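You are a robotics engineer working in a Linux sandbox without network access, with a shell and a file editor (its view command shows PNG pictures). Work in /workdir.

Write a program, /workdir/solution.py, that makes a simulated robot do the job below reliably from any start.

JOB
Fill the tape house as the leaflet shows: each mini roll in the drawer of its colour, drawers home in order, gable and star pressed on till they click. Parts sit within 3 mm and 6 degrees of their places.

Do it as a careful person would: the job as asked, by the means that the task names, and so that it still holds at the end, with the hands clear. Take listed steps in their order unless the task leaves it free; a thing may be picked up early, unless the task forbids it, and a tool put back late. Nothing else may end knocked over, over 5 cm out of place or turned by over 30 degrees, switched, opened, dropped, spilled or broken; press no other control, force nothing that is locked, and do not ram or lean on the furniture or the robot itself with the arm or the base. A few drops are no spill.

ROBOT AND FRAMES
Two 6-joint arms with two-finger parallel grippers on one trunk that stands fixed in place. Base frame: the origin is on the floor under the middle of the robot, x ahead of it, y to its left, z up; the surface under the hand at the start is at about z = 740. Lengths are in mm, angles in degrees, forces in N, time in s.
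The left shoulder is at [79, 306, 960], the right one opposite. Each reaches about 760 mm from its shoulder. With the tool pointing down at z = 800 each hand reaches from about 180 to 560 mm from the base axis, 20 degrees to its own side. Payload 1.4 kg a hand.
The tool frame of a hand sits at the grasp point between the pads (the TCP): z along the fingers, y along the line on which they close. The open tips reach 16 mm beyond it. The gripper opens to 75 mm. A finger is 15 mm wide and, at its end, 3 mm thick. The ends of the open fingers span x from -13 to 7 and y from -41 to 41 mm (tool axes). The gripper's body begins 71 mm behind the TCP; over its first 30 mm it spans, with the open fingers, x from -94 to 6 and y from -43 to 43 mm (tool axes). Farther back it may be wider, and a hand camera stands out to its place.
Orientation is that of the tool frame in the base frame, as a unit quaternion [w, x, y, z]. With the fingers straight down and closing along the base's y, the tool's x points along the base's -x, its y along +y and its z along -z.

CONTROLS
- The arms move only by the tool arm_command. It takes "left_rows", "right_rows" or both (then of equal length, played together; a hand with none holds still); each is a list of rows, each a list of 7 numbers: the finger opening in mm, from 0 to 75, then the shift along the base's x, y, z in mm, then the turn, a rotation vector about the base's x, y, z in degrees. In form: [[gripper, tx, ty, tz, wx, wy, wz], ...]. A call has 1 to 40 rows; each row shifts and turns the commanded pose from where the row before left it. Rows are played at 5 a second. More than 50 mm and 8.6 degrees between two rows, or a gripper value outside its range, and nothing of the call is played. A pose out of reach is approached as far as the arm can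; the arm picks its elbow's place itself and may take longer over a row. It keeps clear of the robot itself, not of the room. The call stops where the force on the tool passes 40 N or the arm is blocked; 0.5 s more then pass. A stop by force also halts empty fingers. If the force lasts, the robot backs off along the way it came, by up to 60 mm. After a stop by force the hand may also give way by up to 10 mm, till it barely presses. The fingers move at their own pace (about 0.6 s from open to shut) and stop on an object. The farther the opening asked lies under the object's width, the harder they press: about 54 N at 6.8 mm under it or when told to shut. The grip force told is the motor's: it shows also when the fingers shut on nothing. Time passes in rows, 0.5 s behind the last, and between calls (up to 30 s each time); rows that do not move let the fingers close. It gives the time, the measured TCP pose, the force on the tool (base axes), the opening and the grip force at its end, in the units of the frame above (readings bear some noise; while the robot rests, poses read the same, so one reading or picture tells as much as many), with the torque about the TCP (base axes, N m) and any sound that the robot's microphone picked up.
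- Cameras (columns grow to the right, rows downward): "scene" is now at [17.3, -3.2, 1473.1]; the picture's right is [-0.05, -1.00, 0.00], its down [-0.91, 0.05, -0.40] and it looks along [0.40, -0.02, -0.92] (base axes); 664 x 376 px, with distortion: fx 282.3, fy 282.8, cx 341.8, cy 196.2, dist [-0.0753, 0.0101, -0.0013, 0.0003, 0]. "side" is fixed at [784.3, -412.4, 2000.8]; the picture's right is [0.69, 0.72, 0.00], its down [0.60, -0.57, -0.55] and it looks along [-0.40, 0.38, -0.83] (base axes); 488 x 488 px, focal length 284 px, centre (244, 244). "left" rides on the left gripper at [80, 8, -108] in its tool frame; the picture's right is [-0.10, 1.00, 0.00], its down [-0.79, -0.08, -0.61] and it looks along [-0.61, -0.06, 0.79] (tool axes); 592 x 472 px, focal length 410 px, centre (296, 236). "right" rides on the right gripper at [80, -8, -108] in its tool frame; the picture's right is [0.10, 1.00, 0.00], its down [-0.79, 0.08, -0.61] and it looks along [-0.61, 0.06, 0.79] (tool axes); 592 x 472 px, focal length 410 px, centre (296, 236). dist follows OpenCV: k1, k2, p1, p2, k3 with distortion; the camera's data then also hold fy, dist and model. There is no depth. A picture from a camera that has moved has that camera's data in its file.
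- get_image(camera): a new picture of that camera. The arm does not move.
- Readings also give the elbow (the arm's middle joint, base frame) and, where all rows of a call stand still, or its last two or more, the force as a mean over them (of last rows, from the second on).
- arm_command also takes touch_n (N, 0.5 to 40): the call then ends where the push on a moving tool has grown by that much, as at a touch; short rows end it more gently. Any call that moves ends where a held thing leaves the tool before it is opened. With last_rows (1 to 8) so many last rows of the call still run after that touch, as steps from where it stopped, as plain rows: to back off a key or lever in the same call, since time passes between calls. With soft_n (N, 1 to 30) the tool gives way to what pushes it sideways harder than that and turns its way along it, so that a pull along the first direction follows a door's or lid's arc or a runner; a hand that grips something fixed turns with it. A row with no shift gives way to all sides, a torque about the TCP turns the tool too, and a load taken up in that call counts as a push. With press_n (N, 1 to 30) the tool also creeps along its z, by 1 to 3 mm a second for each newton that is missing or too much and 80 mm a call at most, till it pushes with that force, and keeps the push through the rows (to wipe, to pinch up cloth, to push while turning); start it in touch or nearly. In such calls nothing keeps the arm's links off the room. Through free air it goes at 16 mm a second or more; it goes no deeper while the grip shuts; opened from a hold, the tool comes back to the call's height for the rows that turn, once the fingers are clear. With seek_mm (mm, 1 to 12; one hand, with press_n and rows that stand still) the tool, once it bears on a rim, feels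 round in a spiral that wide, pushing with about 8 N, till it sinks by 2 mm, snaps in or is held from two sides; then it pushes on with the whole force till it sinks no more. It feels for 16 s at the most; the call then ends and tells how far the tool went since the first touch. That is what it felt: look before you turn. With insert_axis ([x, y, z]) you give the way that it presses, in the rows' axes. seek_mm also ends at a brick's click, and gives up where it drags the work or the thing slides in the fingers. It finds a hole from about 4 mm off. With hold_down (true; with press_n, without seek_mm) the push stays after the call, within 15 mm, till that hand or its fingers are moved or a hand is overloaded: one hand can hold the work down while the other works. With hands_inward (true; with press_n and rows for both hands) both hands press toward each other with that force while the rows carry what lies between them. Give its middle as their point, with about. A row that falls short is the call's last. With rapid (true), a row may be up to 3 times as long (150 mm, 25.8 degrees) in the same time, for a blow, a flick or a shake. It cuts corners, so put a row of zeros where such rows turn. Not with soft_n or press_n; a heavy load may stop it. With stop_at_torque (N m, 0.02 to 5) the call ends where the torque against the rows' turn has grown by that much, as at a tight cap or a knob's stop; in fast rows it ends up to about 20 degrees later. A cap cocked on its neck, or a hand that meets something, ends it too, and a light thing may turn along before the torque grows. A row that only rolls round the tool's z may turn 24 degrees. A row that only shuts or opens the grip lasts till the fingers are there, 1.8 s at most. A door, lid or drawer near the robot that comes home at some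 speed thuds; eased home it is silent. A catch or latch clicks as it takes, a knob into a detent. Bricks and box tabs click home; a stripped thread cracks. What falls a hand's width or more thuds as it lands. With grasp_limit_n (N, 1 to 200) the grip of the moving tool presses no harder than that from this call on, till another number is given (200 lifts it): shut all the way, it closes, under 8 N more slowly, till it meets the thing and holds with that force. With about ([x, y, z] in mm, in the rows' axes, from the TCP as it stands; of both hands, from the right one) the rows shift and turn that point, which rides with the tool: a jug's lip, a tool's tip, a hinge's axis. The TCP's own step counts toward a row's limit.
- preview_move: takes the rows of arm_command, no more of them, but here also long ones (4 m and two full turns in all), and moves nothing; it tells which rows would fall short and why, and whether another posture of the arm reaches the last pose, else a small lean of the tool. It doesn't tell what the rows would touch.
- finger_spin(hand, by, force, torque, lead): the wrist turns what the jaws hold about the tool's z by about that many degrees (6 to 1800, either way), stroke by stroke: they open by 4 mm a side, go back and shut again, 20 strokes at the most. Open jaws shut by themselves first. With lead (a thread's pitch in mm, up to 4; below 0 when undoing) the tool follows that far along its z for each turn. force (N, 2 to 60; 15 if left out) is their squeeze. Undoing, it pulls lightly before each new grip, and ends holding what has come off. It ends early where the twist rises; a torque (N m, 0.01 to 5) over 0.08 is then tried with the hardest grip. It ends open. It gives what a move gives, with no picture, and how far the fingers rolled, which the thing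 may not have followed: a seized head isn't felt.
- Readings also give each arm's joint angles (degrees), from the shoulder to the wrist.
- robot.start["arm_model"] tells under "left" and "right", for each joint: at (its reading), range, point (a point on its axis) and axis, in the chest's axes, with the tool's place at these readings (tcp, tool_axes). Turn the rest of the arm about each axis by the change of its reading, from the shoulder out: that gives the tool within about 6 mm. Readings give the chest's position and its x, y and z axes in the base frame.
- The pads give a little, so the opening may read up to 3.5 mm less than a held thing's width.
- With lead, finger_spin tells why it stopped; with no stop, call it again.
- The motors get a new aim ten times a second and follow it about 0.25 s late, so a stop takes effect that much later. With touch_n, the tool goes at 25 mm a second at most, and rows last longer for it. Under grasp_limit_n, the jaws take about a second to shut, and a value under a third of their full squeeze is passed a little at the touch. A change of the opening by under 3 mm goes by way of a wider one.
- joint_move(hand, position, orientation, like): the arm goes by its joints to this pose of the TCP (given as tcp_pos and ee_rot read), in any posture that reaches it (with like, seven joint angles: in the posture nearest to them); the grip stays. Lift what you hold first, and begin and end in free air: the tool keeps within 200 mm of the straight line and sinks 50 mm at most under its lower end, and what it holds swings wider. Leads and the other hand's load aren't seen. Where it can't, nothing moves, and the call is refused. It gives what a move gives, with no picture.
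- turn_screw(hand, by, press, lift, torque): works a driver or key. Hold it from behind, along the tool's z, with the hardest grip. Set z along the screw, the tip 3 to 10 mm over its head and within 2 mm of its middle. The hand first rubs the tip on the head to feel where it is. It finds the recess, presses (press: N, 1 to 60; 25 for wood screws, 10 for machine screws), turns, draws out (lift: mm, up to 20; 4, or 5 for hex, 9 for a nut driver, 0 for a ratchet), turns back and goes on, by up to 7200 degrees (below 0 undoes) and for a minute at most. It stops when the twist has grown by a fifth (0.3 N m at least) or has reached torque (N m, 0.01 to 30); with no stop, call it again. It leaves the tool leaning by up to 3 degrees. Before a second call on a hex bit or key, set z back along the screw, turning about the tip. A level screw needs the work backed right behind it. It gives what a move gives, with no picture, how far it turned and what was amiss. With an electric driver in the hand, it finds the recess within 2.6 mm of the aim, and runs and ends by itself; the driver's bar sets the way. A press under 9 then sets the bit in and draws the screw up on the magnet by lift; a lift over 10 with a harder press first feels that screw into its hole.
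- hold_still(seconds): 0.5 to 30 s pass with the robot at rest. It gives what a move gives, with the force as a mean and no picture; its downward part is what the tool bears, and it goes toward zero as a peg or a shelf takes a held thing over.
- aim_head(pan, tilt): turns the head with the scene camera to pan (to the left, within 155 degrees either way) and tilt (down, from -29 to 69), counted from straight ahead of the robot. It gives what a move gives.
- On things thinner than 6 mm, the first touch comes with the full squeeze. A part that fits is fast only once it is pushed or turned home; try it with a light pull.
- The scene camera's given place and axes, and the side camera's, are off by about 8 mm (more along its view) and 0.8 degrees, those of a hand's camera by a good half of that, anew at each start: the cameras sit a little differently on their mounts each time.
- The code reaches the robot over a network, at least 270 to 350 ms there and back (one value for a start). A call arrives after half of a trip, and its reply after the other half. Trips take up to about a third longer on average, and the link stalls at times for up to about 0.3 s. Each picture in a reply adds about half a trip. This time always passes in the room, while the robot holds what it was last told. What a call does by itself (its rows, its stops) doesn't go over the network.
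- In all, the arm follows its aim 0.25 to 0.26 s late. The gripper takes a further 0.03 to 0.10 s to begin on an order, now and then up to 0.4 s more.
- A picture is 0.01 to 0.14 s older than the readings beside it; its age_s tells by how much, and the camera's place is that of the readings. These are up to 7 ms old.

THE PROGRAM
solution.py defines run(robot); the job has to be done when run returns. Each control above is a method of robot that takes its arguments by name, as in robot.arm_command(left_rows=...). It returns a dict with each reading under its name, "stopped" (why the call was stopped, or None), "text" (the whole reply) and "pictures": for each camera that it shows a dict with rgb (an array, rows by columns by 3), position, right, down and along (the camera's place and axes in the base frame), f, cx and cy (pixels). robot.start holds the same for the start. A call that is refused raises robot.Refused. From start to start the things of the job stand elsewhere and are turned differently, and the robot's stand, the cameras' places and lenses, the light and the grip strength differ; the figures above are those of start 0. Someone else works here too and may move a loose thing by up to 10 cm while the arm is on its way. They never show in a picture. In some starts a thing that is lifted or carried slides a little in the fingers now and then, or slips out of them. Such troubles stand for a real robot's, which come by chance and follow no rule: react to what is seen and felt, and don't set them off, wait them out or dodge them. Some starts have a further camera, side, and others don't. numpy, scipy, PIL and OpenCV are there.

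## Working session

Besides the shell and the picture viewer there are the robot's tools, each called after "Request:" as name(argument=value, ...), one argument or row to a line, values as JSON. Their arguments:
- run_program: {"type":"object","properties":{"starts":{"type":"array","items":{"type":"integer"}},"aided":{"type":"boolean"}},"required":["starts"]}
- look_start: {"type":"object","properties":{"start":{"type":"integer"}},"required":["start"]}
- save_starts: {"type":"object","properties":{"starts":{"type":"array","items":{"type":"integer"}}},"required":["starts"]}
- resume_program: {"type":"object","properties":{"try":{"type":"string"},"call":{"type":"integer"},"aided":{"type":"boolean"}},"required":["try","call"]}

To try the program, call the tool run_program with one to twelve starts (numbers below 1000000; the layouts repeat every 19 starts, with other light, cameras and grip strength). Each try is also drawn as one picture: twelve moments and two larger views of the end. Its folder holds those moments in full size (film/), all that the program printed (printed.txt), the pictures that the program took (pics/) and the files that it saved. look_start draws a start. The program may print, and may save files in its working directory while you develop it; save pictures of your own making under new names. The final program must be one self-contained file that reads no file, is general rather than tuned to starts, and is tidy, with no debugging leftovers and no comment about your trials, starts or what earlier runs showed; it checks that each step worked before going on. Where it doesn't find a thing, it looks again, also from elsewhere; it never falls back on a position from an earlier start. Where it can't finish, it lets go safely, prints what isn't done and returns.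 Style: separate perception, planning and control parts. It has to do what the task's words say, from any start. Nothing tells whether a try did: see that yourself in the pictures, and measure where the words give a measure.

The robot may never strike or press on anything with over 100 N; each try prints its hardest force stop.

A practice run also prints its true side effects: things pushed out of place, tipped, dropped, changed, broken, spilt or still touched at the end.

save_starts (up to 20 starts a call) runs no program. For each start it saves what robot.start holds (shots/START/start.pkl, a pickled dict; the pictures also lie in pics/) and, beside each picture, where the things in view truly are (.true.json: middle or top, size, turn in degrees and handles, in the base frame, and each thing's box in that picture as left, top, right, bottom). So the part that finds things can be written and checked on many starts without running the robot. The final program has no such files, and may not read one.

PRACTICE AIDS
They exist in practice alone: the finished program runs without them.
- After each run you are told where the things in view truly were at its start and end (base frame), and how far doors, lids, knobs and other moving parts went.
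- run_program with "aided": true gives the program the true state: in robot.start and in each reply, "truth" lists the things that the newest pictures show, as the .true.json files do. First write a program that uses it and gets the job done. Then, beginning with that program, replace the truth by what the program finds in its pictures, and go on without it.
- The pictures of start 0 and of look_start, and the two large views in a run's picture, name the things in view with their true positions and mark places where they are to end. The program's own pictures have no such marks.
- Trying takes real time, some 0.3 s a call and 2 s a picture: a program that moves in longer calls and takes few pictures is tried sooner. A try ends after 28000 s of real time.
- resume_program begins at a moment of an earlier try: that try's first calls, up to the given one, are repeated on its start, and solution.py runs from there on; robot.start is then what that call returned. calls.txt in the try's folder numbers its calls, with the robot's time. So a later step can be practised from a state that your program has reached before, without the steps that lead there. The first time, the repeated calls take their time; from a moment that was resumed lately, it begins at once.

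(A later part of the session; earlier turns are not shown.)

```bash
cd /workdir/dev; sed -n '28,45p;78,95p;170,182p;228,250p;762,830p' ../runs/023_start73/notes.txt | cut -c1-170
```

```text
[54 112]    see green roll 0.64/0.95 m0 [-0.1  0.1  0.2  0.7 -0.4  0. ]
[54 112] set_down left
[57 117]    str err [0.1 0.2 1.1 0.1 0.1 0.2] w33.9 
[57 117] release left
[59 120]    str err [ 0.6 -0.  -0.1 -0.2  0.1 -0.2] w54.8 
[60 120]    see green roll 0.63/1.00 m0
[60 120] slide house Move(left c5 w56 tilt15 tw0@1 -> [440.  20.] yaw0 [])
[62 127]    see house 0.72/0.62 m0
[62 127] !! the house has moved
[62 127] stow red
[62 127] carry_out yellow roll Move(left c31 w35 tilt0 tw0@0 -> [300. 225.] yaw0 [])
[62 127] pick left yellow roll Grasp(w35 tilt0)
[64 133]    see yellow roll 0.60/1.00 m0
[65 135]    str err [-0.1 -0.5  0.7 -0.6 -0.3 -0.1] w54.8 
[66 135]    see yellow roll 0.65/1.00 m0
[67 137]    str err [-2.   2.  -1.8  0.2  0.3 -0.1] w54.8 
[68 137]    see yellow roll 0.68/1.00 m0
[69 140]    nudge [-1.1  2.  -2.2] -> [-0.7 -0.7 -0.7] J [1, 2, 3, 4, 5, 6]
[104 203]    nudge [ 1.6 -0.3  3.2] -> [-0.1 -1.2 -1.7] J [1, 2, 3, 4, 5, 6]
[105 203]    see house 0.59/0.55 m0
[105 203] clasp right house Grasp(w56 tilt30)
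[108 218] release right
[110 221]    str err [ 0.6 -2.   0.6 -0.1  0.1  0. ] w74.7 
[111 221]    see house 0.61/0.48 m0
[111 221] slide house Move(left c26 w56 tilt15 tw0@1 -> [422.  35.] yaw2 [])
[115 231] !! the house does not show where it should
[115 231]    see house None m7
[115 231] find house
[130 270] stow red
[130 270] slide house Move(left c39 w56 tilt15 tw0@-1 -> [441.  31.] yaw-15 [])
[133 281]    see house 0.58/0.70 m0
[134 283]    str err [ 1.2  0.5  1.3 -0.1 -0.4  0.1] w74.5 
[135 283]    see house 0.64/0.81 m0
[136 286]    nudge [2.2 0.5 0.3] -> [-1.6 -0.7 -2.9] J [1, 2, 3, 4, 5, 6]
[137 286]    see house 0.65/0.81 m0
[137 286] clasp left house Grasp(w56 tilt15)
[217 428]    see red drawer 0.50/1.00 m0
[217 428] clasp left red drawer Grasp(w48 tilt33)
[219 433]    str err [-0.3  0.3 -0.3  0.1  0.1  0. ] w47.7 
[220 433]    see red drawer 0.53/0.93 m0 [ 0.7 -0.1  0.3  0.   0.8  0. ]
[220 433] run
[223 436]    see house 0.50/0.81 m0 red drawer 0.34/0.90 m0 [-2.8  0.   0.6  0.2 -9.4 -0.1]
[224 443]    str err [ 0.   0.8 -0.3 -0.  -0.1 -0.1] w47.1 
[226 443] !! the red drawer does not show where it should
[226 443]    see house 0.54/0.77 m0 red drawer None m7 [-2.8  0.   0.6  0.2 -9.4 -0.1]
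[227 446]    str err [ 0.5 -0.8  0.1  0.1  0.2  0.2] w47.1 
[228 447] set_down left
[231 452]    str err [ 1.8 -0.5 12.4  0.3 -0.7  0.4] w47.1 
[231 452] release left
[271 525]    str err [ 0.2  0.9 -2.2  0.3  0.3 -0. ] w33.9 
[273 525]    see white roll 0.50/0.93 m0 [ 0.5 -0.5  6.1  1.  -1.1 -0. ]
[273 525] drop_in left white drawer
[275 533]    see white drawer 0.64/0.87 m0 white roll 0.52/0.94 m0 [ 0.6 -0.8  6.1  0.6 -1.4 -0. ]
[276 536]    str err [ 0.7 -1.2  1.4 -0.  -0.2 -0.3] w34.0 
[277 536]    see white drawer 0.67/0.79 m0 white roll 0.49/0.93 m0 [ 0.6 -0.9  6.1  0.5 -1.4  0. ]
[278 538]    nudge [ 0.6 -1.   1.2] -> [-0.4 -1.3 -0.2] J [1, 2, 3, 4, 5, 6]
[279 538]    see white drawer 0.66/0.76 m0 white roll 0.51/0.94 m0 [ 0.7 -1.   6.1  0.3 -1.5  0. ]
[279 538] release left
[281 541]    str err [-1.2 -0.4 -1.  -0.1  0.3  0.1] w49.7 
[283 541] !! the white roll does not show where it should
[283 541]    see white drawer 0.60/1.00 m0 white roll None m12 [0. 0. 0. 0. 0. 0.]
[283 541] find white roll
[313 604] !! the white roll cannot be found
[313 604] find white roll
[322 621] stow white
[322 621]    off_aim [3.9 0.9]
[322 621] centre left white roll
[324 625]    see white drawer 0.61/0.87 m0
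[325 628]    str err [ 0.9  0.5  1.5  0.1 -0.2  0. ] w0.1 
[326 628]    see white drawer 0.66/0.88 m0
[327 630]    nudge [-1.7  0.9  1.7] -> [-0.6  1.3  1. ] J [1, 2, 3, 4, 5, 6]
[328 630]    see white drawer 0.74/0.83 m0
[809 1493]    str err [-0.3  0.6 -1.4 -0.1 -0.5  0.1] w69.9 
[810 1493]    see house 0.76/0.44 m0 pink drawer 0.64/0.35 m0 [-0.7  0.2  0.  -0.   0.1 -0.6]
[810 1493] mount gable house
[810 1493] slide gable's rest Move(left c22 w16 tilt35 tw-18@-5 -> [551. 368.] yaw3 [])
[812 1500]    see gable's rest 0.69/0.55 m0
[813 1503]    str err [ 0.5 -1.  -2.5 -0.3  0.6 -0.2] w75.1 
[814 1503]    see gable's rest 0.71/0.54 m0
[815 1506]    str err [-2.6  0.2 -5.8  0.2  0.7 -0.1] w75.1 
[816 1506]    see gable's rest 0.71/0.68 m0
[817 1508]    nudge [-0.  -0.4 -5.2] -> [ 1.8 -1.1  1. ] J [1, 2, 3, 4, 5, 6]
[818 1508]    see gable's rest 0.71/0.65 m0
[818 1508] clasp left gable's rest Grasp(w16 tilt35)
[820 1514] !! the left arm stopped: stopped in row 7 (left hand): the held thing left the tool; the commanded pose is now the measured one
[820 1514] mount gable house
[820 1514] slide gable's rest Move(left c24 w16 tilt35 tw-18@13 -> [551. 368.] yaw3 [])
[823 1518]    see gable's rest None m2
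[824 1526]    str err [-0.1  0.   2.1 -0.3 -0.1  0.2] w74.9 
[826 1526]    see gable's rest None m3
[827 1530]    str err [ 0.1 -1.2  0.9 -0.2  0.3 -0.3] w74.9 
[828 1530]    see gable's rest 0.64/0.51 m0
[829 1533]    str err [ 0.1  0.8  1.8 -0.   0.   0.1] w74.9 
[830 1533]    see gable's rest 0.65/0.64 m0
[831 1535]    nudge [0.1 0.5 3.2] -> [-0.1  1.  -0.9] J [1, 2, 3, 4, 5, 6]
[832 1535]    see gable's rest 0.63/0.65 m0
[832 1535] clasp left gable's rest Grasp(w16 tilt35)
[836 1547] release left
[838 1550]    str err [ 0.5 -0.8  3.7  0.1 -0.4  0.2] w74.7 
[839 1550]    see gable's rest 0.84/0.50 m0
[839 1550] pick left gable Grasp(w16 tilt20)
[841 1558]    see gable 0.68/0.64 m0 [-0.3 -0.1  0.8  1.2  3.6 -1.7]
[841 1558] !! a pose is out of reach
[841 1558] mount gable house
[841 1558] slide gable's rest Move(left c13 w16 tilt20 tw0@-3 -> [518. 338.] yaw2 [])
[843 1568]    see gable's rest 0.73/0.59 m0
[844 1570]    str err [-1.1  0.8  3.6  0.1  0.2  0. ] w36.1 
[845 1570]    see gable's rest 0.75/0.59 m0
[846 1573]    str err [-3.1  0.2 -1.   0.1  0.6  0.1] w36.1 
[847 1573]    see gable's rest 0.75/0.63 m0
[848 1575]    nudge [-2.9  0.2 -0.8] -> [-0.4  0.5 -1.5] J [1, 2, 3, 4, 5, 6]
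[849 1575]    see gable's rest 0.83/0.58 m0
[849 1575] clasp left gable's rest Grasp(w16 tilt20)
[851 1580] release left
[853 1583]    str err [-0.8 -1.7  2.7 -0.   0.3 -0.1] w35.7 
[854 1583]    see gable's rest 0.53/0.61 m0
[854 1583] pick left gable Grasp(w16 tilt30)
[856 1591]    see gable 0.48/0.47 m0 [ 1.2  0.9  0.3  1.  -0.9 -0.7]
[857 1593]    nudge [1.8 1.4 4.9] -> [-1.2  0.3 -1. ] J [1, 2, 3, 4, 5, 6]
[858 1593]    see gable 0.76/0.52 m0 [ 0.1  1.   0.3  0.7  0.2 -0.5]
[859 1596]    str err [-0.3  0.1  2.9 -0.1  0.3 -0.1] w35.7 
[860 1596]    see gable 0.68/0.60 m0 [-0.   1.1  0.1  0.8  0.2 -0.4]
[861 1599]    nudge [-0. -0.  3.] -> [-2.6 -1.2 -2.8] J [1, 2, 3, 4, 5, 6]
[862 1599]    see gable 0.70/0.65 m0 [-0.1  1.1  0.   0.9  0.3 -0.3]
[862 1599] clasp left gable Grasp(w16 tilt30)
[864 1603]    str err [-1.5 -0.2 -3.3 -0.   0.  -0. ] w15.6 
[865 1603]    see gable 0.69/0.53 m0 [ 0.   0.7  0.3 -0.1 -0.1  0.1]
[865 1603] run
[869 1612]    see house 0.58/0.65 m0 gable 0.66/0.74 m0 [ 0.1  0.4  0.5 -1.  -0.2  0.1]
[870 1615]    str err [-2.6  3.1 -7.6  0.7  1.2  0.1] w15.6 
[872 1615]    see house 0.57/0.65 m0 gable 0.65/0.73 m0 [ 0.1  0.1  0.4 -0.9 -0.2  0.1]
[873 1618]    str err [-2.8  2.1  0.5  0.3  0.5 -0.2] w15.6 
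[875 1618]    see house 0.55/0.70 m0 gable 0.67/0.71 m0 [ 0.1  0.   0.4 -0.9 -0.2  0.1]
[876 1621]    str err [-2.8  0.8 -3.3  0.3  0.7 -0.1] w15.6 
[878 1621]    see house 0.52/0.63 m0 gable 0.69/0.76 m0 [ 0.1  0.   0.4 -0.9 -0.2  0.1]
[879 1624]    nudge [-2.4  0.5 -3. ] -> [-2.3  0.1 -2.3] J [1, 2, 3, 4, 5, 6]
[881 1624]    see house 0.53/0.62 m0 gable 0.68/0.77 m0 [ 0.1 -0.1  0.3 -0.9 -0.3  0.1]
[882 1627]    nudge [-1.4 -0.1 -2.7] -> [-0.9  0.8 -1. ] J [1, 2, 3, 4, 5, 6]
[884 1627]    see house 0.54/0.64 m0 gable 0.67/0.77 m0 [ 0.1 -0.2  0.3 -0.9 -0.3  0.1]
[885 1631]    str err [-2.   1.2 -2.7 -0.1  0.4 -0.2] w15.6 
[887 1631]    see house 0.55/0.58 m0 gable 0.63/0.79 m0 [ 0.2 -0.1  0.5 -0.9 -0.3  0.1]
```

```bash
cd /workdir/dev; sed -n '40,90p;550,562p;672,698p' ../runs/023_start74/notes.txt | cut -c1-170; cat s6.py; cat r2.py; cat sh1.py
```

```text
[58 110]    str err [-0.7 -0.4 -1.6 -0.1 -0.1  0. ] w74.8 
[59 110]    see house 0.62/0.63 m0
[59 110] carry_out orange drawer Move(left c100 w60 tilt40 tw0@-5 -> [500. 225.] yaw-60 [])
[59 110] pick left orange drawer Grasp(w60 tilt40)
[61 115]    see orange drawer 0.36/0.97 m0
[62 118]    str err [ 0.6 -1.6  1.  -0.3 -0.2 -0.2] w74.8 
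[63 118]    see orange drawer 0.34/1.00 m0
[64 121]    str err [-0.7 -1.   0.2 -0.2 -0.  -0.2] w74.8 
[66 121]    see orange drawer 0.35/1.00 m0
[67 124]    str err [ 0.6 -1.3  2.3 -0.  -0.2 -0.5] w74.8 
[68 124]    see orange drawer 0.37/1.00 m0
[68 124] !! the orange drawer has moved
[69 127]    str err [ 2.1 -1.3  5.1 -0.3 -0.4  0.2] w74.8 
[69 127] bring_near orange drawer
[69 127] carry_out orange drawer Move(left c94 w60 tilt40 tw0@5 -> [500. 225.] yaw0 [])
[69 127] pick left orange drawer Grasp(w60 tilt40)
[72 128]    see orange drawer 0.35/1.00 m0
[72 128] !! the orange drawer has moved
[72 128] bring_near orange drawer
[72 128] carry_out orange drawer Move(left c88 w48 tilt40 tw0@-0 -> [500. 225.] yaw90 [])
[72 128] pick left orange drawer Grasp(w48 tilt40)
[74 132]    see orange drawer 0.32/1.00 m0
[75 134]    str err [ 1.9  0.5  3.8 -0.1 -0.5 -0. ] w68.0 
[77 134] !! the orange drawer does not show where it should
[77 134]    see orange drawer None m7
[78 138]    str err [ 0.8 -0.4  0.  -0.2 -0.1 -0.1] w68.0 
[78 138] find orange drawer
[81 146] bring_near orange drawer
[81 146] carry_out orange drawer Move(left c90 w48 tilt40 tw0@-0 -> [500. 225.] yaw90 [])
[81 146] pick left orange drawer Grasp(w48 tilt40)
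[85 155] !! the orange drawer does not show where it should
[85 155]    see orange drawer None m7
[85 155] find orange drawer
[87 159] bring_near orange drawer
[87 159] carry_out orange drawer Move(left c88 w48 tilt40 tw0@-0 -> [500. 225.] yaw90 [])
[87 159] pick left orange drawer Grasp(w48 tilt40)
[90 163]    see orange drawer 0.34/1.00 m0
[91 166]    str err [ 1.1  1.1  2.5  0.3 -0.5  0.3] w68.0 
[93 166] !! the orange drawer does not show where it should
[93 166]    see orange drawer None m7
[94 169]    str err [ 0.1 -1.   0.5 -0.3 -0.2 -0.2] w68.0 
[94 169] find orange drawer
[97 177] bring_near purple roll
[97 177] bring_near purple drawer
[97 177] make_way gable's rest
[97 177] carry_out yellow roll Move(left c18 w35 tilt0 tw0@-0 -> [450. 275.] yaw0 [])
[97 177] pick left yellow roll Grasp(w35 tilt0)
[100 190]    see yellow roll 0.62/1.00 m0
[101 192]    str err [-2.7  0.4 -3.1 -0.1  0.5  0.2] w55.4 
[102 192]    see yellow roll 0.53/1.00 m0
[103 195]    nudge [-2.9 -0.2 -3.7] -> [-0.3  0.7 -1. ] J [1, 2, 3, 4, 5, 6]
[549 991]    nudge [-5.6 -0.1  1.2] -> [ 3.4 -0.4  3.5] J [1, 2, 3, 4, 5, 6]
[550 991]    see orange drawer 0.49/1.00 m0
[551 994]    nudge [2.5 0.5 3. ] -> [-1.1 -0.9  0.7] J [1, 2, 3, 4, 5, 6]
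[552 994]    see orange drawer 0.49/0.99 m0
[553 996]    str err [ 1.3  0.2  2.1 -0.1 -0.2  0.3] w19.9 
[554 996]    see orange drawer 0.48/0.89 m0
[555 998]    nudge [1.3 1.5 1.3] -> [1.5 0.8 1.7] J [1, 2, 3, 4, 5, 6]
[556 998]    see orange drawer 0.56/0.89 m0
[556 998] !! the orange drawer has moved
[557 1000]    str err [ 0.4 -0.5 -0.8 -0.1  0.1 -0. ] w19.9 
[557 1000] stow orange
[557 1000] slide orange drawer Move(left c607 w3 tilt40 tw-24@-10 -> [559. 200.] yaw-119 [])
[559 1003]    see orange drawer 0.56/0.99 m0
[662 1174]    see purple drawer 0.62/0.92 m0 [-0.3 -0.  -0.2  0.  -0.1 -0. ]
[662 1174] set_down left
[665 1186]    str err [ 0.6 -1.1  0.7 -0.1  0.  -0.1] w47.5 
[665 1186] release left
[667 1189]    str err [ 1.  -0.2  1.  -0.1 -0.2 -0.3] w67.8 
[668 1189]    see purple drawer 0.62/1.00 m0
[668 1189] carry_out purple roll Move(right c70 w35 tilt40 tw0@0 -> [ 525. -275.] yaw0 [])
[668 1189] pick right purple roll Grasp(w35 tilt40)
[671 1198]    see purple roll 0.70/0.37 m0
[672 1201]    str err [-1.4  1.1 -2.1 -0.1  0.  -0.1] w54.7 
[674 1201] !! the purple roll does not show where it should
[674 1201]    see purple roll None m5
[674 1201] find purple roll
[676 1204] stow purple
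[676 1204] carry_out purple roll Move(right c71 w35 tilt40 tw0@0 -> [ 525. -275.] yaw0 [])
[676 1204] pick right purple roll Grasp(w35 tilt40)
[679 1208] !! the purple roll does not show where it should
[679 1208]    see purple roll None m5
[679 1208] find purple roll
[681 1211] stow purple
[681 1211] carry_out purple roll Move(right c72 w35 tilt40 tw0@0 -> [ 525. -275.] yaw0 [])
[681 1211] pick right purple roll Grasp(w35 tilt40)
[683 1215]    see purple roll 0.57/0.54 m0
[684 1217]    str err [ 0.2  0.1  0.2 -0.  -0.  -0. ] w54.7 
[685 1217]    see purple roll 0.51/1.00 m0
[685 1217] clasp right purple roll Grasp(w35 tilt40)
[687 1221]    str err [ 0.1 -0.4 -1.3  0.1  0.6  0. ] w34.0 
# s6.py run 'thing' calls... : all Sightings tried for a thing at these calls, with crops
from replay import *
import lib
run=sys.argv[1];name=sys.argv[2];ns=[int(a) for a in sys.argv[3:] if a.isdigit()];ims=[]
def setup(G):
    fo=G['World'].follow;S=G['Sighting'];log=[]
    class S2(S):
        def __init__(s,*a): S.__init__(s,*a);log.append(s)
    G['Sighting']=S2
    def follow(W,view,thing):
        log.clear();r=fo(W,view,thing)
        if str(thing)==name and G['R'].n in ns and log:
            print(G['R'].n,['%.2f/%.2f n%d b%.2f d%.0f %s'%(s.support,s.share,len(s.shown),s.balance,s.distance,G['to_step'](G['inverse'](s.guess)@s.pose).round(1)) for s in log],bool(thing.sighting),view.tint(log[0]) if thing.shape.paint is not None else '')
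            s=log[-1];p=view.picture;px=p.pixels(G['carry'](s.pose,s.shape.points[s.shown]));c=px.mean(0);h=max(np.abs(px-c).max()*1.35,25);k=240/h
            M=np.array([[-k,0,240+k*c[0]],[0,-k,240+k*c[1]]]);im=cv2.warpAffine(p.rgb[...,::-1].copy(),M,(480,480),flags=cv2.INTER_CUBIC);im=cv2.convertScaleAbs(im,alpha=min(3,235/np.percentile(im,97)))
            for q,w in zip(px,s.weights if len(s.weights)==len(px) else np.zeros(len(px))): cv2.circle(im,tuple((M@[*q,1]).astype(int)),2,(0,int(255*w),int(255*(1-w))),-1)
            cv2.putText(im,str(G['R'].n),(3,16),0,.6,(0,255,255),2);ims.append(im)
        return r
    G['World'].follow=follow
G=replay(run,max(ns)+1,src='/workdir/solution.py' if '-n' in sys.argv else None,setup=setup,quiet=True)
lib.tile(ims,min(len(ims),int(os.environ.get('COLS',3))))
# r2.py run a b: per call, house and drawers truth, rows
from m2 import *
import sys
run=sys.argv[1];a,b=map(int,sys.argv[2:4]);L=logs(run)
for k in range(a,b+1):
    n,kw,d=L[k];T=d.get('truth') or []
    T=T if isinstance(T,list) else sum(T.values(),[])
    s=''
    if n=='arm_command':
        side='left' if 'left_rows' in kw else 'right';R=np.array(kw[side+'_rows'])
        s=f"{side[0]} n={len(R)} g={R[0,0]:.0f}-{R[-1,0]:.0f} d={R[:,1:4].sum(0).round(1)} tcp={d[side+'_tcp_pos']} F={d[side+'_ft_force']} {d.get('heard','')} {d['stopped']}"
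    H=[t for t in T if t['name']=='plywood house'];o=''
    if H:
        P=lambda t:upright(*t['centre'][:2],t['centre'][2],t['yaw']+90.)
        h=P(H[0])@shift(-41.7,0,-47);o=f"H{H[0]['centre']} {H[0]['yaw']} "
        for t in T:
            if t['name'] in('little drawer','mini roll'):
                p=(inverse(h)@P(t))[:3,3]
                for i,c in enumerate(COLOURS):
                    q=p-CUBBIES[c][:3,3]-((-6,0,13.5) if t['name'][0]=='l' else (0,0,12))
                    if abs(q[1])<8 and abs(q[2])<5 and abs(q[0])<28: o+=f"{t['name'][0]}{i}({q[0]:.0f},{q[1]:.0f},{q[2]:.0f}) "
    print(k,n[:3],s,'\n     ',o)
# show pictures at calls with model overlay: sh1.py run n1 n2 ... [-n] (-n: use current solution.py)
from replay import *
import lib
run=sys.argv[1];ns=[int(a) for a in sys.argv[2:] if a.isdigit()];ims=[];sc=float(os.environ.get('SC',1.3));crop=eval(os.environ.get('CROP','None'))
def setup(G):
    ob=G['World'].observe
    def observe(s,arm,pic,wanted=()):
        v=ob(s,arm,pic,wanted)
        if G['R'].n in ns:
            ims.append(lib.draw(pic,[(t.shape,v.guess(t)) for t in s.things],sc,crop,screens=v.hands()))
            print(G['R'].n,[(G['NOUNS'][t.shape],t.colour,round(t.sighting.support,2) if t.sighting else None,t.missed) for t in s.things if v.coverage(t)>3])
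        return v
    G['World'].observe=observe
G=replay(run,max(ns)+1,src='/workdir/solution.py' if '-n' in sys.argv else None,setup=setup,quiet=True)
lib.tile(ims,min(len(ims),int(os.environ.get('COLS',2))))
```

```bash
cd /workdir/dev; COLS=3 python3 s6.py ../runs/023_start74 'orange drawer' 61 63 68 74 76 90 2>&1 | tail -12
```

```text
61 ['0.29/1.00 n142 b0.30 d148 [ 3.6 -3.1  0.4  0.  -0.1 -0.5]', '0.35/0.98 n141 b0.18 d148 [ 3.8 -6.1 -0.2 -0.1  0.  -0.6]'] False [0.8 1.1]
63 ['0.34/1.00 n142 b0.31 d151 [ 0.4 -0.5  0.  -0.1 -0.   0. ]', '0.35/1.00 n142 b0.28 d151 [ 3.1 -3.8  0.1 -0.1  0.  -0. ]'] True [0.7 1. ]
68 ['0.21/1.00 n117 b0.16 d138 [ 0.6  0.4 -0.2 -0.1 -0.   0.4]', '0.37/1.00 n115 b0.37 d138 [ 6.   6.7 -1.  -0.   0.  -0.8]'] False [0.7 0.8]
74 ['0.32/1.00 n129 b0.25 d155 [-0.2 -1.   0.1 -0.  -0.   0.1]', '0.33/1.00 n129 b0.25 d155 [-0.4 -1.2  0.   0.  -0.   0.2]'] True [0.6 1. ]
76 ['0.23/1.00 n107 b0.20 d143 [-0.2  0.2  0.4 -0.  -0.1 -0.1]', '0.23/1.00 n102 b0.23 d143 [-4.5  1.3  0.   0.  -0.   2. ]'] False [0.6 0.7]
90 ['0.34/1.00 n129 b0.28 d155 [ 5.  -2.7 -0.4  0.   0.  -0.8]', '0.32/1.00 n129 b0.20 d155 [ 5.3  0.2 -0.2 -0.   0.   0.9]'] True [0.7 1. ]
```

View /workdir/v/a.png

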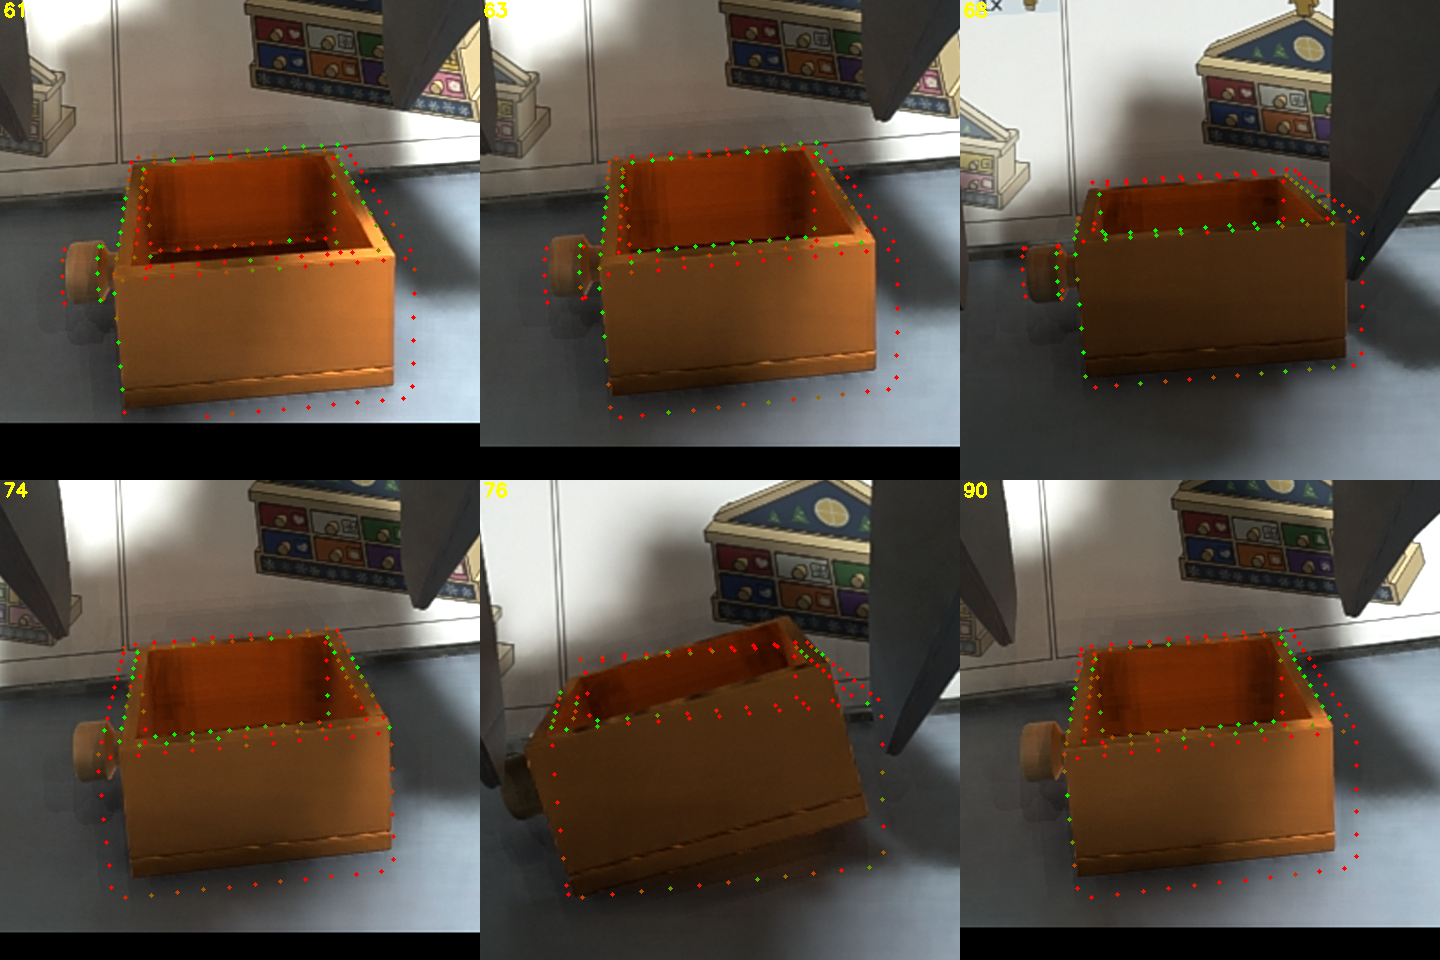

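```bash
cd /workdir/dev; cat > t4.py <<'E'
# t4.py run n : per picture, what was accepted, and the faults of the arm
from replay import *
run=sys.argv[1];a,b=int(sys.argv[2]),int(sys.argv[3])
def setup(G):
    ob=G['World'].observe;ac=G['World'].accept;log=[]
    def accept(s,view,thing,sg):
        m=view.measurement(thing,sg);log.append('%s %.2f/%.2f d%.0f S%.0f'%(str(thing).replace('None ',''),sg.support,sg.share,sg.distance,s.estimate.surprise(*m)));return ac(s,view,thing,sg)
    def observe(s,arm,pic,wanted=()):
        log.clear();v=ob(s,arm,pic,wanted)
        if G['R'].n>=a: print(G['R'].n,arm.name[0],arm.faults.round(1),'\n      ','; '.join(log))
        return v
    G['World'].observe=observe;G['World'].accept=accept
np.set_printoptions(linewidth=250,suppress=True)
G=replay(run,b+1,src='/workdir/solution.py' if '-n' in sys.argv else None,setup=setup,quiet=True)
E
python3 t4.py ../runs/023_start74 0 63 | grep -A1 ' l ' | grep -v '^--' | cut -c1-330; cat src/45_estimate.py; sed -n '/^class ArmModel/,$p' src/30_kinematics.py
```

```text
# =============================================================================
# Perception: one estimate of the arms' faults and of where all things are
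# =============================================================================

class Estimate:
    """A Gaussian belief about all unknown numbers. A slot is the index array of some of them."""

    def __init__(self):
        self.mean, self.spread = np.zeros(0), np.zeros((0, 0))

    def add(self, mean, deviations):
        slot = len(self.mean) + np.arange(len(mean))
        self.mean = np.r_[self.mean, mean]
        self.spread = np.pad(self.spread, (0, len(mean)))
        self.loosen(slot, deviations)
        return slot

    def loosen(self, slot, deviations):
        self.spread[slot, slot] += np.square(deviations)

    def fade(self, slot, kept, deviations):
        self.mean[slot] *= kept
        self.spread[slot] *= kept
        self.spread[:, slot] *= kept
        self.loosen(slot, deviations)

    def columns(self, slot, block):
        rates = np.zeros((len(block), len(self.mean)))
        rates[:, slot] = block
        return rates

    def doubt(self, rates):
        return rates @ self.spread @ rates.T

    def surprise(self, rates, miss, noise):
        return miss @ np.linalg.solve(self.doubt(rates) + noise, miss)

    def absorb(self, rates, miss, noise):
        shared = rates @ self.spread
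        gain = np.linalg.solve(shared @ rates.T + noise, shared).T
        self.mean += gain @ miss
        self.spread -= gain @ shared
        self.spread = (self.spread + self.spread.T) / 2


def sliding(level, yaw):
    """The deviations of a thing that may have slid over the table."""
    return np.array([level, level, 0.0, 0.0, 0.0, yaw])


def floating(way, angle):
    """The deviations of a thing that may have moved in any way."""
    return np.repeat([way, angle], 3).astype(float)


class Thing:
    """Something that stands on the table, or whose bearer is another thing or an arm."""

    def __init__(self, shape, estimate, slot):
        self.shape, self.estimate, self.slot = shape, estimate, slot
        self.name = None
        self.play = sliding(4.0, 4.0)
        self.bearer, self.seat = None, np.eye(4)
        self.tints, self.side_votes = [], np.zeros(4)
        self.sighting = None
        self.seen = self.missed = 0
        self.first_pose = None

    def __str__(self):
        return f"{self.colour} {NOUNS[self.shape]}" if self.shape in SMALL else NOUNS[self.shape]

    def put(self, bearer, seat, deviations, play=None):
        """Gives it a new bearer. Its play is how it may move there unnoticed."""
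        self.bearer, self.seat = bearer, seat
        self.play = sliding(4.0, 4.0) if play is None else play
        self.estimate.fade(self.slot, 0.0, self.apparent(deviations))

    def put_on_table(self, place, deviations):
        self.put(None, upright(*place[:2, 3], TABLE, yaw_of(place)), deviations)

    def loosen(self, deviations):
        self.estimate.loosen(self.slot, self.apparent(deviations))

    @contextlib.contextmanager
    def supposed(self, place):
        """For planning: lets a thing on the table seem to stand elsewhere for a while."""
        seat, self.seat = self.seat, place @ inverse(from_step(self.estimate.mean[self.slot]))
        yield
        self.seat = seat

    def apparent(self, deviations):
        """A roll's turn about its axis does not show."""
        return deviations * (1, 1, 1, 1, 1, self.shape is not ROLL)

    def spin(self, angle):
        """Renames the sides of a thing that looks the same when turned by this angle."""
        spun = turn("z", angle)
        change = step_map(inverse(spun))
        self.seat = self.seat @ spun
        self.estimate.mean[self.slot] = change @ self.estimate.mean[self.slot]
        self.estimate.spread[self.slot] = change @ self.estimate.spread[self.slot]
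        self.estimate.spread[:, self.slot] = self.estimate.spread[:, self.slot] @ change.T
        self.side_votes = np.roll(self.side_votes, -round(angle / 90))

    @property
    def place(self):
        """The pose in the bearer's frame."""
        return self.seat @ from_step(self.estimate.mean[self.slot])

    @property
    def pose(self):
        return self.bearer.pose @ self.place if self.bearer else self.place

    @property
    def home(self):
        """Where it stood when a hand first came to it."""
        return self.pose if self.first_pose is None else self.first_pose

    @property
    def root(self):
        """What it moves with: itself, a thing on the table or an arm."""
        return self.bearer.root if isinstance(self.bearer, Thing) else self.bearer or self

    @property
    def colour(self):
        """The nearest colour, however pale it shows."""
        if self.name in COLOURS or not self.tints:
            return self.name if self.shape in SMALL else None
        tint = np.median(self.tints, axis=0)
        fullness = (TINTS @ tint / (TINTS ** 2).sum(axis=1)).clip(0.45, 1.05)
        return COLOURS[np.linalg.norm(tint - fullness[:, None] * TINTS, axis=1).argmin()]

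    def rates(self):
        own = self.estimate.columns(self.slot, step_map(self.pose))
        return own + self.bearer.rates() if self.bearer else own
class ArmModel:
    """Where a hand truly is, given its motors' readings and the faults estimated so far."""

    shape = PALM
    OFFSETS, FLEX, BASE, MOUNT, WANDER = (slice(k, k + 6) for k in range(0, 30, 6))
    EXPECTED = np.r_[np.zeros(6), 0, 0.05, 0.2, 0.35, 0.8, 0, 0, 0, 0, 0, -0.8, 0, np.zeros(12)]
    WANDER_SPREAD = np.array([0.5, 0.5, 0.5, 0.08, 0.08, 0.08])
    SPREAD = np.r_[1.5, 1.5, 2, 3, 2, 2.5, 0.01, 0.05, 0.15, 0.4, 0.6, 0.01, 10, 10, 10, 0.4, 0.8, 0.1,
                   2.5, 2.5, 5, 0.5, 0.5, 0.5, WANDER_SPREAD]
    BACKLASH = np.array([0.14, 0.04, 0.02, 0.02, 0.06, 0.05])

    def __init__(self, name, chest, estimate):
        self.name = name
        self.chain = Chain(1 if name == "left" else -1, chest)
        self.estimate = estimate
        self.slot = estimate.add(self.EXPECTED, self.SPREAD)
        self.joints = None
        self.heading = np.zeros(6)
        self.travelled = 0.0
        self.opening = MAX_OPENING
        self.known = None, None

    def read(self, joints, opening):
        if self.joints is not None:
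            self.heading = (self.heading + (joints - self.joints) / self.BACKLASH).clip(-1, 1)
            self.travelled += np.linalg.norm(joints - self.joints)
        self.joints, self.opening = joints, max(0.0, opening)

    @property
    def faults(self):
        return self.estimate.mean[self.slot]

    @property
    def base(self):
        return pose(self.chain.shoulder) @ from_step(self.faults[self.BASE]) @ pose(-self.chain.shoulder)

    def bending(self, joints):
        return self.faults[self.OFFSETS] + self.faults[self.FLEX] * self.chain.loads(joints)

    def frames(self, joints, heading=0.0):
        base = self.base
        frames = [base @ f for f in self.chain.frames(joints + self.bending(joints) - self.BACKLASH * heading)]
        frames[-1] = frames[-1] @ from_step(self.faults[self.WANDER])
        return frames

    def solve(self, tool):
        """The readings at which the tool truly has these poses, backlash aside."""
        true = self.chain.solve(inverse(self.base) @ tool @ inverse(from_step(self.faults[self.WANDER])))
        return true - self.bending(true - self.bending(true))

    @property
    def pose(self):
        state = self.joints.tobytes(), self.faults.tobytes()
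        if state != self.known[0]:
            self.known = state, self.frames(self.joints, self.heading)[-1]
        return self.known[1]

    @property
    def mount(self):
        return self.chain.mount @ from_step(self.faults[self.MOUNT])

    @property
    def camera(self):
        return self.pose @ self.mount

    def rates(self):
        """The tool's step about the origin for a unit of each unknown."""
        frames = self.frames(self.joints, self.heading)
        twists = self.chain.twists(frames)
        block = np.hstack([twists, twists * self.chain.loads(self.joints), step_map(pose(self.chain.shoulder)),
                           np.zeros((6, 6)), step_map(frames[-1])])
        return self.estimate.columns(self.slot, block)

    def mount_rates(self):
        """The same for the camera, as far as it does not move with the tool."""
        return self.estimate.columns(self.slot[self.MOUNT], step_map(self.camera))

    def forget_wander(self):
        """What the model leaves unexplained fades as the arm moves on."""
        kept = 0.9 * math.exp(-self.travelled / 40)
        self.estimate.fade(self.slot[self.WANDER], kept, self.WANDER_SPREAD * math.sqrt(1 - kept ** 2))
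        self.travelled = 0.0
```

```bash
cd /workdir/dev; python3 t4.py ../runs/023_start74 0 63 2>&1 | tail -70 | cut -c1-300; cat /tmp/mock.txt
```

```text
Stopped, as <sol.Shape object at 0x7f38a5816690>. Not done: finding the kit; gathering the far parts; the red roll and drawer; the white roll and drawer; the green roll and drawer; the yellow roll and drawer; the blue roll and drawer; the orange roll and drawer; the purple roll and drawer; the pink 
DIVERGED at 5 arm_command get_image
L0/0 cpu43 carry13 slide5 stow10 !!0  []
L1/0 cpu31 carry12 slide5 stow10 !!0  []
```

```bash
cd /workdir/dev; sed -i "s/str(thing).replace('None ','')/(str(thing).replace('None ','') if thing.shape in G['NOUNS'] else 'stand')/" t4.py; python3 t4.py ../runs/023_start74 0 63 2>&1 | grep -A1 '^[0-9]* l ' | grep -v '^--'| cut -c1-300
```

```text
3 l [ 0.  -0.2 -0.3  1.1  1.7 -0.   0.   0.   0.2  0.4  0.8 -0.   0.1 -0.1  4.2  0.1 -0.9 -0.  -1.7  3.   5.5  0.3 -0.3 -0.3 -0.  -0.  -0.  -0.  -0.   0. ] 
       roll 0.90/1.00 d424 S1; roll 0.87/1.00 d438 S0; roll 0.76/1.00 d452 S1; drawer 0.76/1.00 d376 S1; drawer 0.67/1.00 d391 S0; drawer 0.37/1.00 d559 S1; house 0.62/0.71 d442 S4; stand 0.68/0.41 d498 S3
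5 l [-0.5 -0.8 -0.1  1.3  1.7 -2.   0.   0.   0.2  0.6  0.8 -0.   0.8  0.6  2.8  0.1 -1.   0.  -1.7  3.   5.4  0.2 -0.2 -0.3  0.1  0.1  0.  -0.   0.   0. ] 
       house 0.61/0.80 d427 S5; gable's rest 0.60/0.23 d494 S5; yellow drawer 0.73/1.00 d365 S3; white drawer 0.72/0.53 d379 S1; orange roll 0.88/1.00 d429 S0; red roll 0.89/1.00 d421 S0; drawer 0.70/0.72 d528 S1
7 l [-0.5 -0.4 -0.4  1.1  1.9 -1.3  0.   0.   0.2  0.6  0.8 -0.   1.7  2.9  4.6  0.  -0.7  0.  -1.8  3.   5.5  0.2 -0.2 -0.3  0.  -0.1 -0.  -0.  -0.   0. ] 
       house 0.70/0.84 d373 S2; gable 0.79/0.58 d443 S1; gable's rest 0.69/0.58 d447 S2; green drawer 0.52/0.52 d501 S2; orange drawer 0.78/0.70 d476 S1; roll 0.86/0.80 d434 S0; drawer 0.60/1.00 d585 S1; drawer 0.49/0.85 d579 S2; stand 0.55/1.00 d647 S2; leaflet 0.80/0.88 d558 S17
19 l [-0.3  0.1  0.4  0.2  1.9 -1.3  0.   0.   0.2  0.5  0.8 -0.  -1.2  1.6  8.3 -0.2 -1.   0.  -1.8  2.8  5.2  0.1 -0.2 -0.3 -0.1  0.4 -0.   0.   0.  -0. ] 
       house 0.52/0.39 d479 S3; gable's rest 0.68/0.86 d486 S10; gable 0.78/0.81 d481 S2; yellow drawer 0.75/1.00 d363 S13; white drawer 0.66/1.00 d445 S1; purple drawer 0.35/0.76 d617 S5; green drawer 0.41/0.18 d623 S2; roll 0.85/1.00 d401 S0; roll 0.75/1.00 d454 S0; roll 0.87/1.00 d416 S0; roll 0.
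23 l [-0.6  0.1  0.3 -0.3  1.9 -1.5  0.   0.1  0.2  0.6  0.9 -0.  -4.5  2.6 10.7 -0.1 -0.6  0.  -1.7  2.8  5.1  0.1 -0.3 -0.3  0.2  0.2 -0.3  0.   0.   0. ] 
       leaflet 0.94/0.44 d611 S5; gable's rest 0.67/0.91 d384 S22; gable 0.79/0.71 d381 S2; house 0.40/0.40 d454 S4; yellow roll 0.86/1.00 d371 S1; red roll 0.83/0.90 d333 S3; drawer 0.56/0.92 d514 S3
29 l [-0.6  0.3  0.1 -0.1  1.9 -1.5  0.   0.1  0.2  0.6  0.9 -0.  -3.1  1.9  9.9 -0.  -0.7  0.  -1.7  2.8  5.1  0.1 -0.2 -0.3 -0.1  0.2 -0.2  0.   0.  -0. ] 
       house 0.48/0.68 d627 S2; yellow drawer 0.70/1.00 d436 S1; white drawer 0.56/0.75 d582 S1
52 l [-0.7  0.2 -0.2  0.4  1.8 -1.5  0.   0.1  0.2  0.6  0.8  0.  -0.2  0.1  7.4  0.  -0.7  0.  -1.8  2.8  4.9  0.1 -0.2 -0.3  0.4  0.1  0.2 -0.  -0.  -0.1] 
       house 0.56/0.66 d187 S16; white drawer 0.58/0.66 d273 S14; pink drawer 0.43/0.41 d445 S1; green drawer 0.56/0.72 d438 S2; red drawer 0.78/0.19 d576 S2; pink roll 0.64/0.73 d301 S1
54 l [-0.6  0.2 -0.5  0.7  1.8 -1.5  0.   0.1  0.2  0.6  0.9  0.   0.1  0.4  5.8  0.  -0.8  0.  -1.7  2.8  4.9  0.1 -0.2 -0.3  0.4  0.2 -0.3 -0.  -0.  -0.1] 
       house 0.52/0.66 d162 S11; white drawer 0.60/0.46 d254 S6; pink roll 0.63/0.53 d283 S1; blue roll 0.72/0.60 d339 S5
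59 l [-0.7  0.2 -0.5  0.6  1.8 -1.5  0.   0.1  0.2  0.6  0.9  0.  -0.6  1.   6.3  0.  -0.7  0.  -1.8  2.7  4.7  0.1 -0.2 -0.3  0.5  0.1  0.3 -0.  -0.1  0. ] 
       house 0.62/0.63 d186 S4; pink drawer 0.60/0.54 d406 S3; pink roll 0.67/0.61 d228 S0; star's block 0.51/0.67 d472 S8; red drawer 0.55/0.84 d505 S5; blue roll 0.82/0.84 d277 S3; star 0.46/0.32 d469 S1
61 l [-0.5  0.1 -1.5  1.6  1.8 -1.4  0.   0.1  0.2  0.5  1.6 -0.   0.1  1.8  1.7 -0.  -0.7  0.  -1.9  2.8  4.4  0.1 -0.2 -0.3  0.2 -0.7  0.5  0.1  0.  -0. ] 
       leaflet 0.82/0.28 d285 S16; drawer 0.36/0.97 d138 S2
63 l [-0.5  0.1 -1.5  1.5  1.8 -1.4  0.   0.1  0.2  0.5  1.7 -0.   0.1  1.7  1.8 -0.1 -0.7  0.  -1.9  2.8  4.3  0.1 -0.2 -0.3  0.6 -0.5  0.7  0.1  0.  -0. ] 
       leaflet 0.80/0.28 d292 S10; orange drawer 0.34/1.00 d151 S4
```

```bash
cd /workdir/dev; SC=1.5 COLS=2 python3 sh1.py ../runs/023_start74 7 23 61 63 | cut -c1-200; sed -n '/^class Sighting/,/^class Finder/p' src/40_vision.py
```

```text
7 [('drawer', 'green', np.float64(0.52), 0), ('house', None, np.float64(0.7), 0), ("gable's rest", None, np.float64(0.69), 0), ('gable', None, np.float64(0.79), 0), ('drawer', 'orange', np.float64(0.7
23 [('roll', 'red', np.float64(0.83), 0), ('house', None, np.float64(0.4), 0), ("gable's rest", None, np.float64(0.67), 0), ('gable', None, np.float64(0.79), 0), ('drawer', 'orange', np.float64(0.56),
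61 [("gable's rest", None, None, 0), ('drawer', 'orange', np.float64(0.36), 0), ('drawer', 'purple', None, 0), ('leaflet', None, np.float64(0.82), 0)]
63 [("gable's rest", None, None, 0), ('gable', None, None, 0), ('drawer', 'orange', np.float64(0.34), 0), ('drawer', 'purple', None, 0), ('leaflet', None, np.float64(0.8), 0)]
class Sighting:
    """A shape fitted to a picture's edges, starting from a guess with a 6 x 6 spread.

    Support is the share of its edges that were found; balance is the same for its worst direction.
    """

    def __init__(self, picture, shape, guess, spread, screens):
        self.picture, self.shape, self.screens = picture, shape, screens
        self.guess = self.pose = guess
        self.spread = spread + 1e-6 * np.eye(6)
        self.information, self.pull = np.zeros((6, 6)), np.zeros(6)
        self.weights = np.zeros(0)
        self.support = self.evidence = self.balance = 0.0
        self.distance = np.linalg.norm(carry(guess, shape.solids.centre))
        self.coarseness = max(1.0, 0.4 * picture.focal / self.distance)
        self.find_shown()
        if len(self.shown) >= 16:
            self.search()
            self.refine()

    def project(self, chosen):
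        points = carry(self.pose, self.shape.points[chosen])
        return points, *self.picture.lines(points, self.shape.directions[chosen] @ self.pose[:3, :3].T)

    def find_shown(self):
        """Notes which edge points show, and what share they are of those that face the camera."""
        points, _, _, length = self.project(slice(None))
        facing = (length > 0.25) & ~self.shape.solids.hides(self.shape.points, inverse(self.pose)[:3, 3])
        self.shown = np.flatnonzero(facing)[self.picture.sees(points[facing], self.screens)]
        self.share = len(self.shown) / max(1, facing.sum())

    def rates(self, chosen, points, normals):
        """Pixels along each normal for a unit step of the shape in its own frame."""
        slope = np.c_[normals, -(normals * points[:, :2]).sum(axis=1) / points[:, 2]]
        slope = slope * self.picture.focal / points[:, 2:] @ self.pose[:3, :3]
        return np.c_[slope, np.radians(np.cross(self.shape.points[chosen], slope))]

    def search(self):
        """Tries poses all over the spread, where that is wider than an edge's reach."""
        chosen = self.shown[::max(1, len(self.shown) // 90)]
        points, pixels, normals, _ = self.project(chosen)
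        root = np.linalg.cholesky(self.spread)
        moves = np.stack([self.rates(chosen, points, np.tile(axis, (len(chosen), 1))) @ root for axis in np.eye(2)], 1)
        width = np.sqrt((moves ** 2).sum(axis=(1, 2)).mean())
        if width < 1.2:
            return
        dice = np.random.default_rng(0)
        tries = np.vstack([np.zeros(6), 1.3 * dice.normal(size=(int(min(4000, 150 + 40 * width ** 2)), 6))])
        moves, pixels, wanted = (np.float32(a) for a in (moves.reshape(-1, 6).T, pixels, doubled(normals).ravel()))
        coarse, fine = self.picture.grains
        for grain, scatter in ((coarse, 0.5), (coarse, 0.3), (fine, 0.2), (fine, 0.1), (fine, 0.0)):
            spots = pixels + (np.float32(tries) @ moves).reshape(len(tries), -1, 2)
            fits = cv2.remap(grain, spots, None, cv2.INTER_LINEAR).reshape(len(tries), -1) @ wanted / len(chosen)
            best = tries[np.argsort(0.002 * (tries ** 2).sum(axis=1) - fits)[:12]]
            tries = np.vstack([best, np.repeat(best, 20, axis=0) + scatter * dice.normal(size=(240, 6))])
        self.pose = self.pose @ from_step(root @ best[0])

    def refine(self):
        stiffness = np.linalg.inv(self.spread)
        coarseness = self.coarseness
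        for reach in (3.5, 3.0, 2.5, 2.0, 2.0):
            if reach in (3.5, 2.5):
                self.find_shown()
                if len(self.shown) < 16:
                    self.support = self.evidence = 0.0
                    return
            points, pixels, normals, _ = self.project(self.shown)
            offsets, clarity = self.picture.edge_offsets(pixels, normals, reach * coarseness)
            self.weights = clarity / (1 + (offsets / (0.5 * reach * coarseness)) ** 2) ** 2
            rates = self.rates(self.shown, points, normals) / coarseness
            self.information = rates.T @ (rates * self.weights[:, None])
            self.pull = rates.T @ (self.weights * offsets / coarseness)
            strayed = to_step(inverse(self.guess) @ self.pose)
            step = np.linalg.solve(self.information + stiffness, self.pull - stiffness @ strayed)
            self.pose = self.pose @ from_step(step)
            self.pull -= self.information @ step
        self.support, self.evidence = self.weights.mean(), self.weights.sum()
        possible = rates[:, :2].T @ rates[:, :2] + 0.1 * np.eye(2)
        self.balance = np.linalg.eigvals(np.linalg.solve(possible, self.information[:2, :2])).real.min()

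    def measurement(self, guess):
        """As a linear measurement of the step from a guess: its rates, its value and its noise."""
        values, vectors = np.linalg.eigh(self.information)
        roots, vectors = np.sqrt(values[values > 1e-3]), vectors[:, values > 1e-3].T
        rates = roots[:, None] * vectors
        value = rates @ to_step(inverse(guess) @ self.pose) + vectors @ self.pull / roots
        floor = np.repeat([0.15, 10.0 / self.shape.solids.radius], 3)
        return rates, value, EDGE_NOISE ** 2 * np.eye(len(roots)) + rates * floor ** 2 @ rates.T

    def knob_votes(self):
        """How well a drawer's knob shows on each of its four sides, from the present front on."""
        votes = np.zeros(4)
        knob = DRAWER.points[:, 0] < -25
        for k, place in enumerate(self.pose @ turn("z", 90.0 * np.arange(4))):
            points = carry(place, DRAWER.points[knob])
            pixels, normals, length = self.picture.lines(points, DRAWER.directions[knob] @ place[:3, :3].T)
            shown = self.picture.sees(points, [*self.screens, (DRAWER, place)]) & (length > 0.25)
            if shown.sum() > 3:
                offsets, clarity = self.picture.edge_offsets(pixels[shown], normals[shown], 2 * self.coarseness)
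                votes[k] = (clarity / (1 + (offsets / self.coarseness) ** 2) ** 2 - 0.25).sum()
        return votes

    def colour(self):
        """The middling colour of the shape's painted spots, if enough of them show."""
        points = carry(self.pose, self.shape.paint)
        points = points[self.picture.sees(points, [*self.screens, (self.shape, self.pose)])]
        if len(points) < 5:
            return None
        return np.median(np.log(self.picture.at(self.picture.rgb, self.picture.pixels(points)) + 8.0), axis=0)


class Finder:
```

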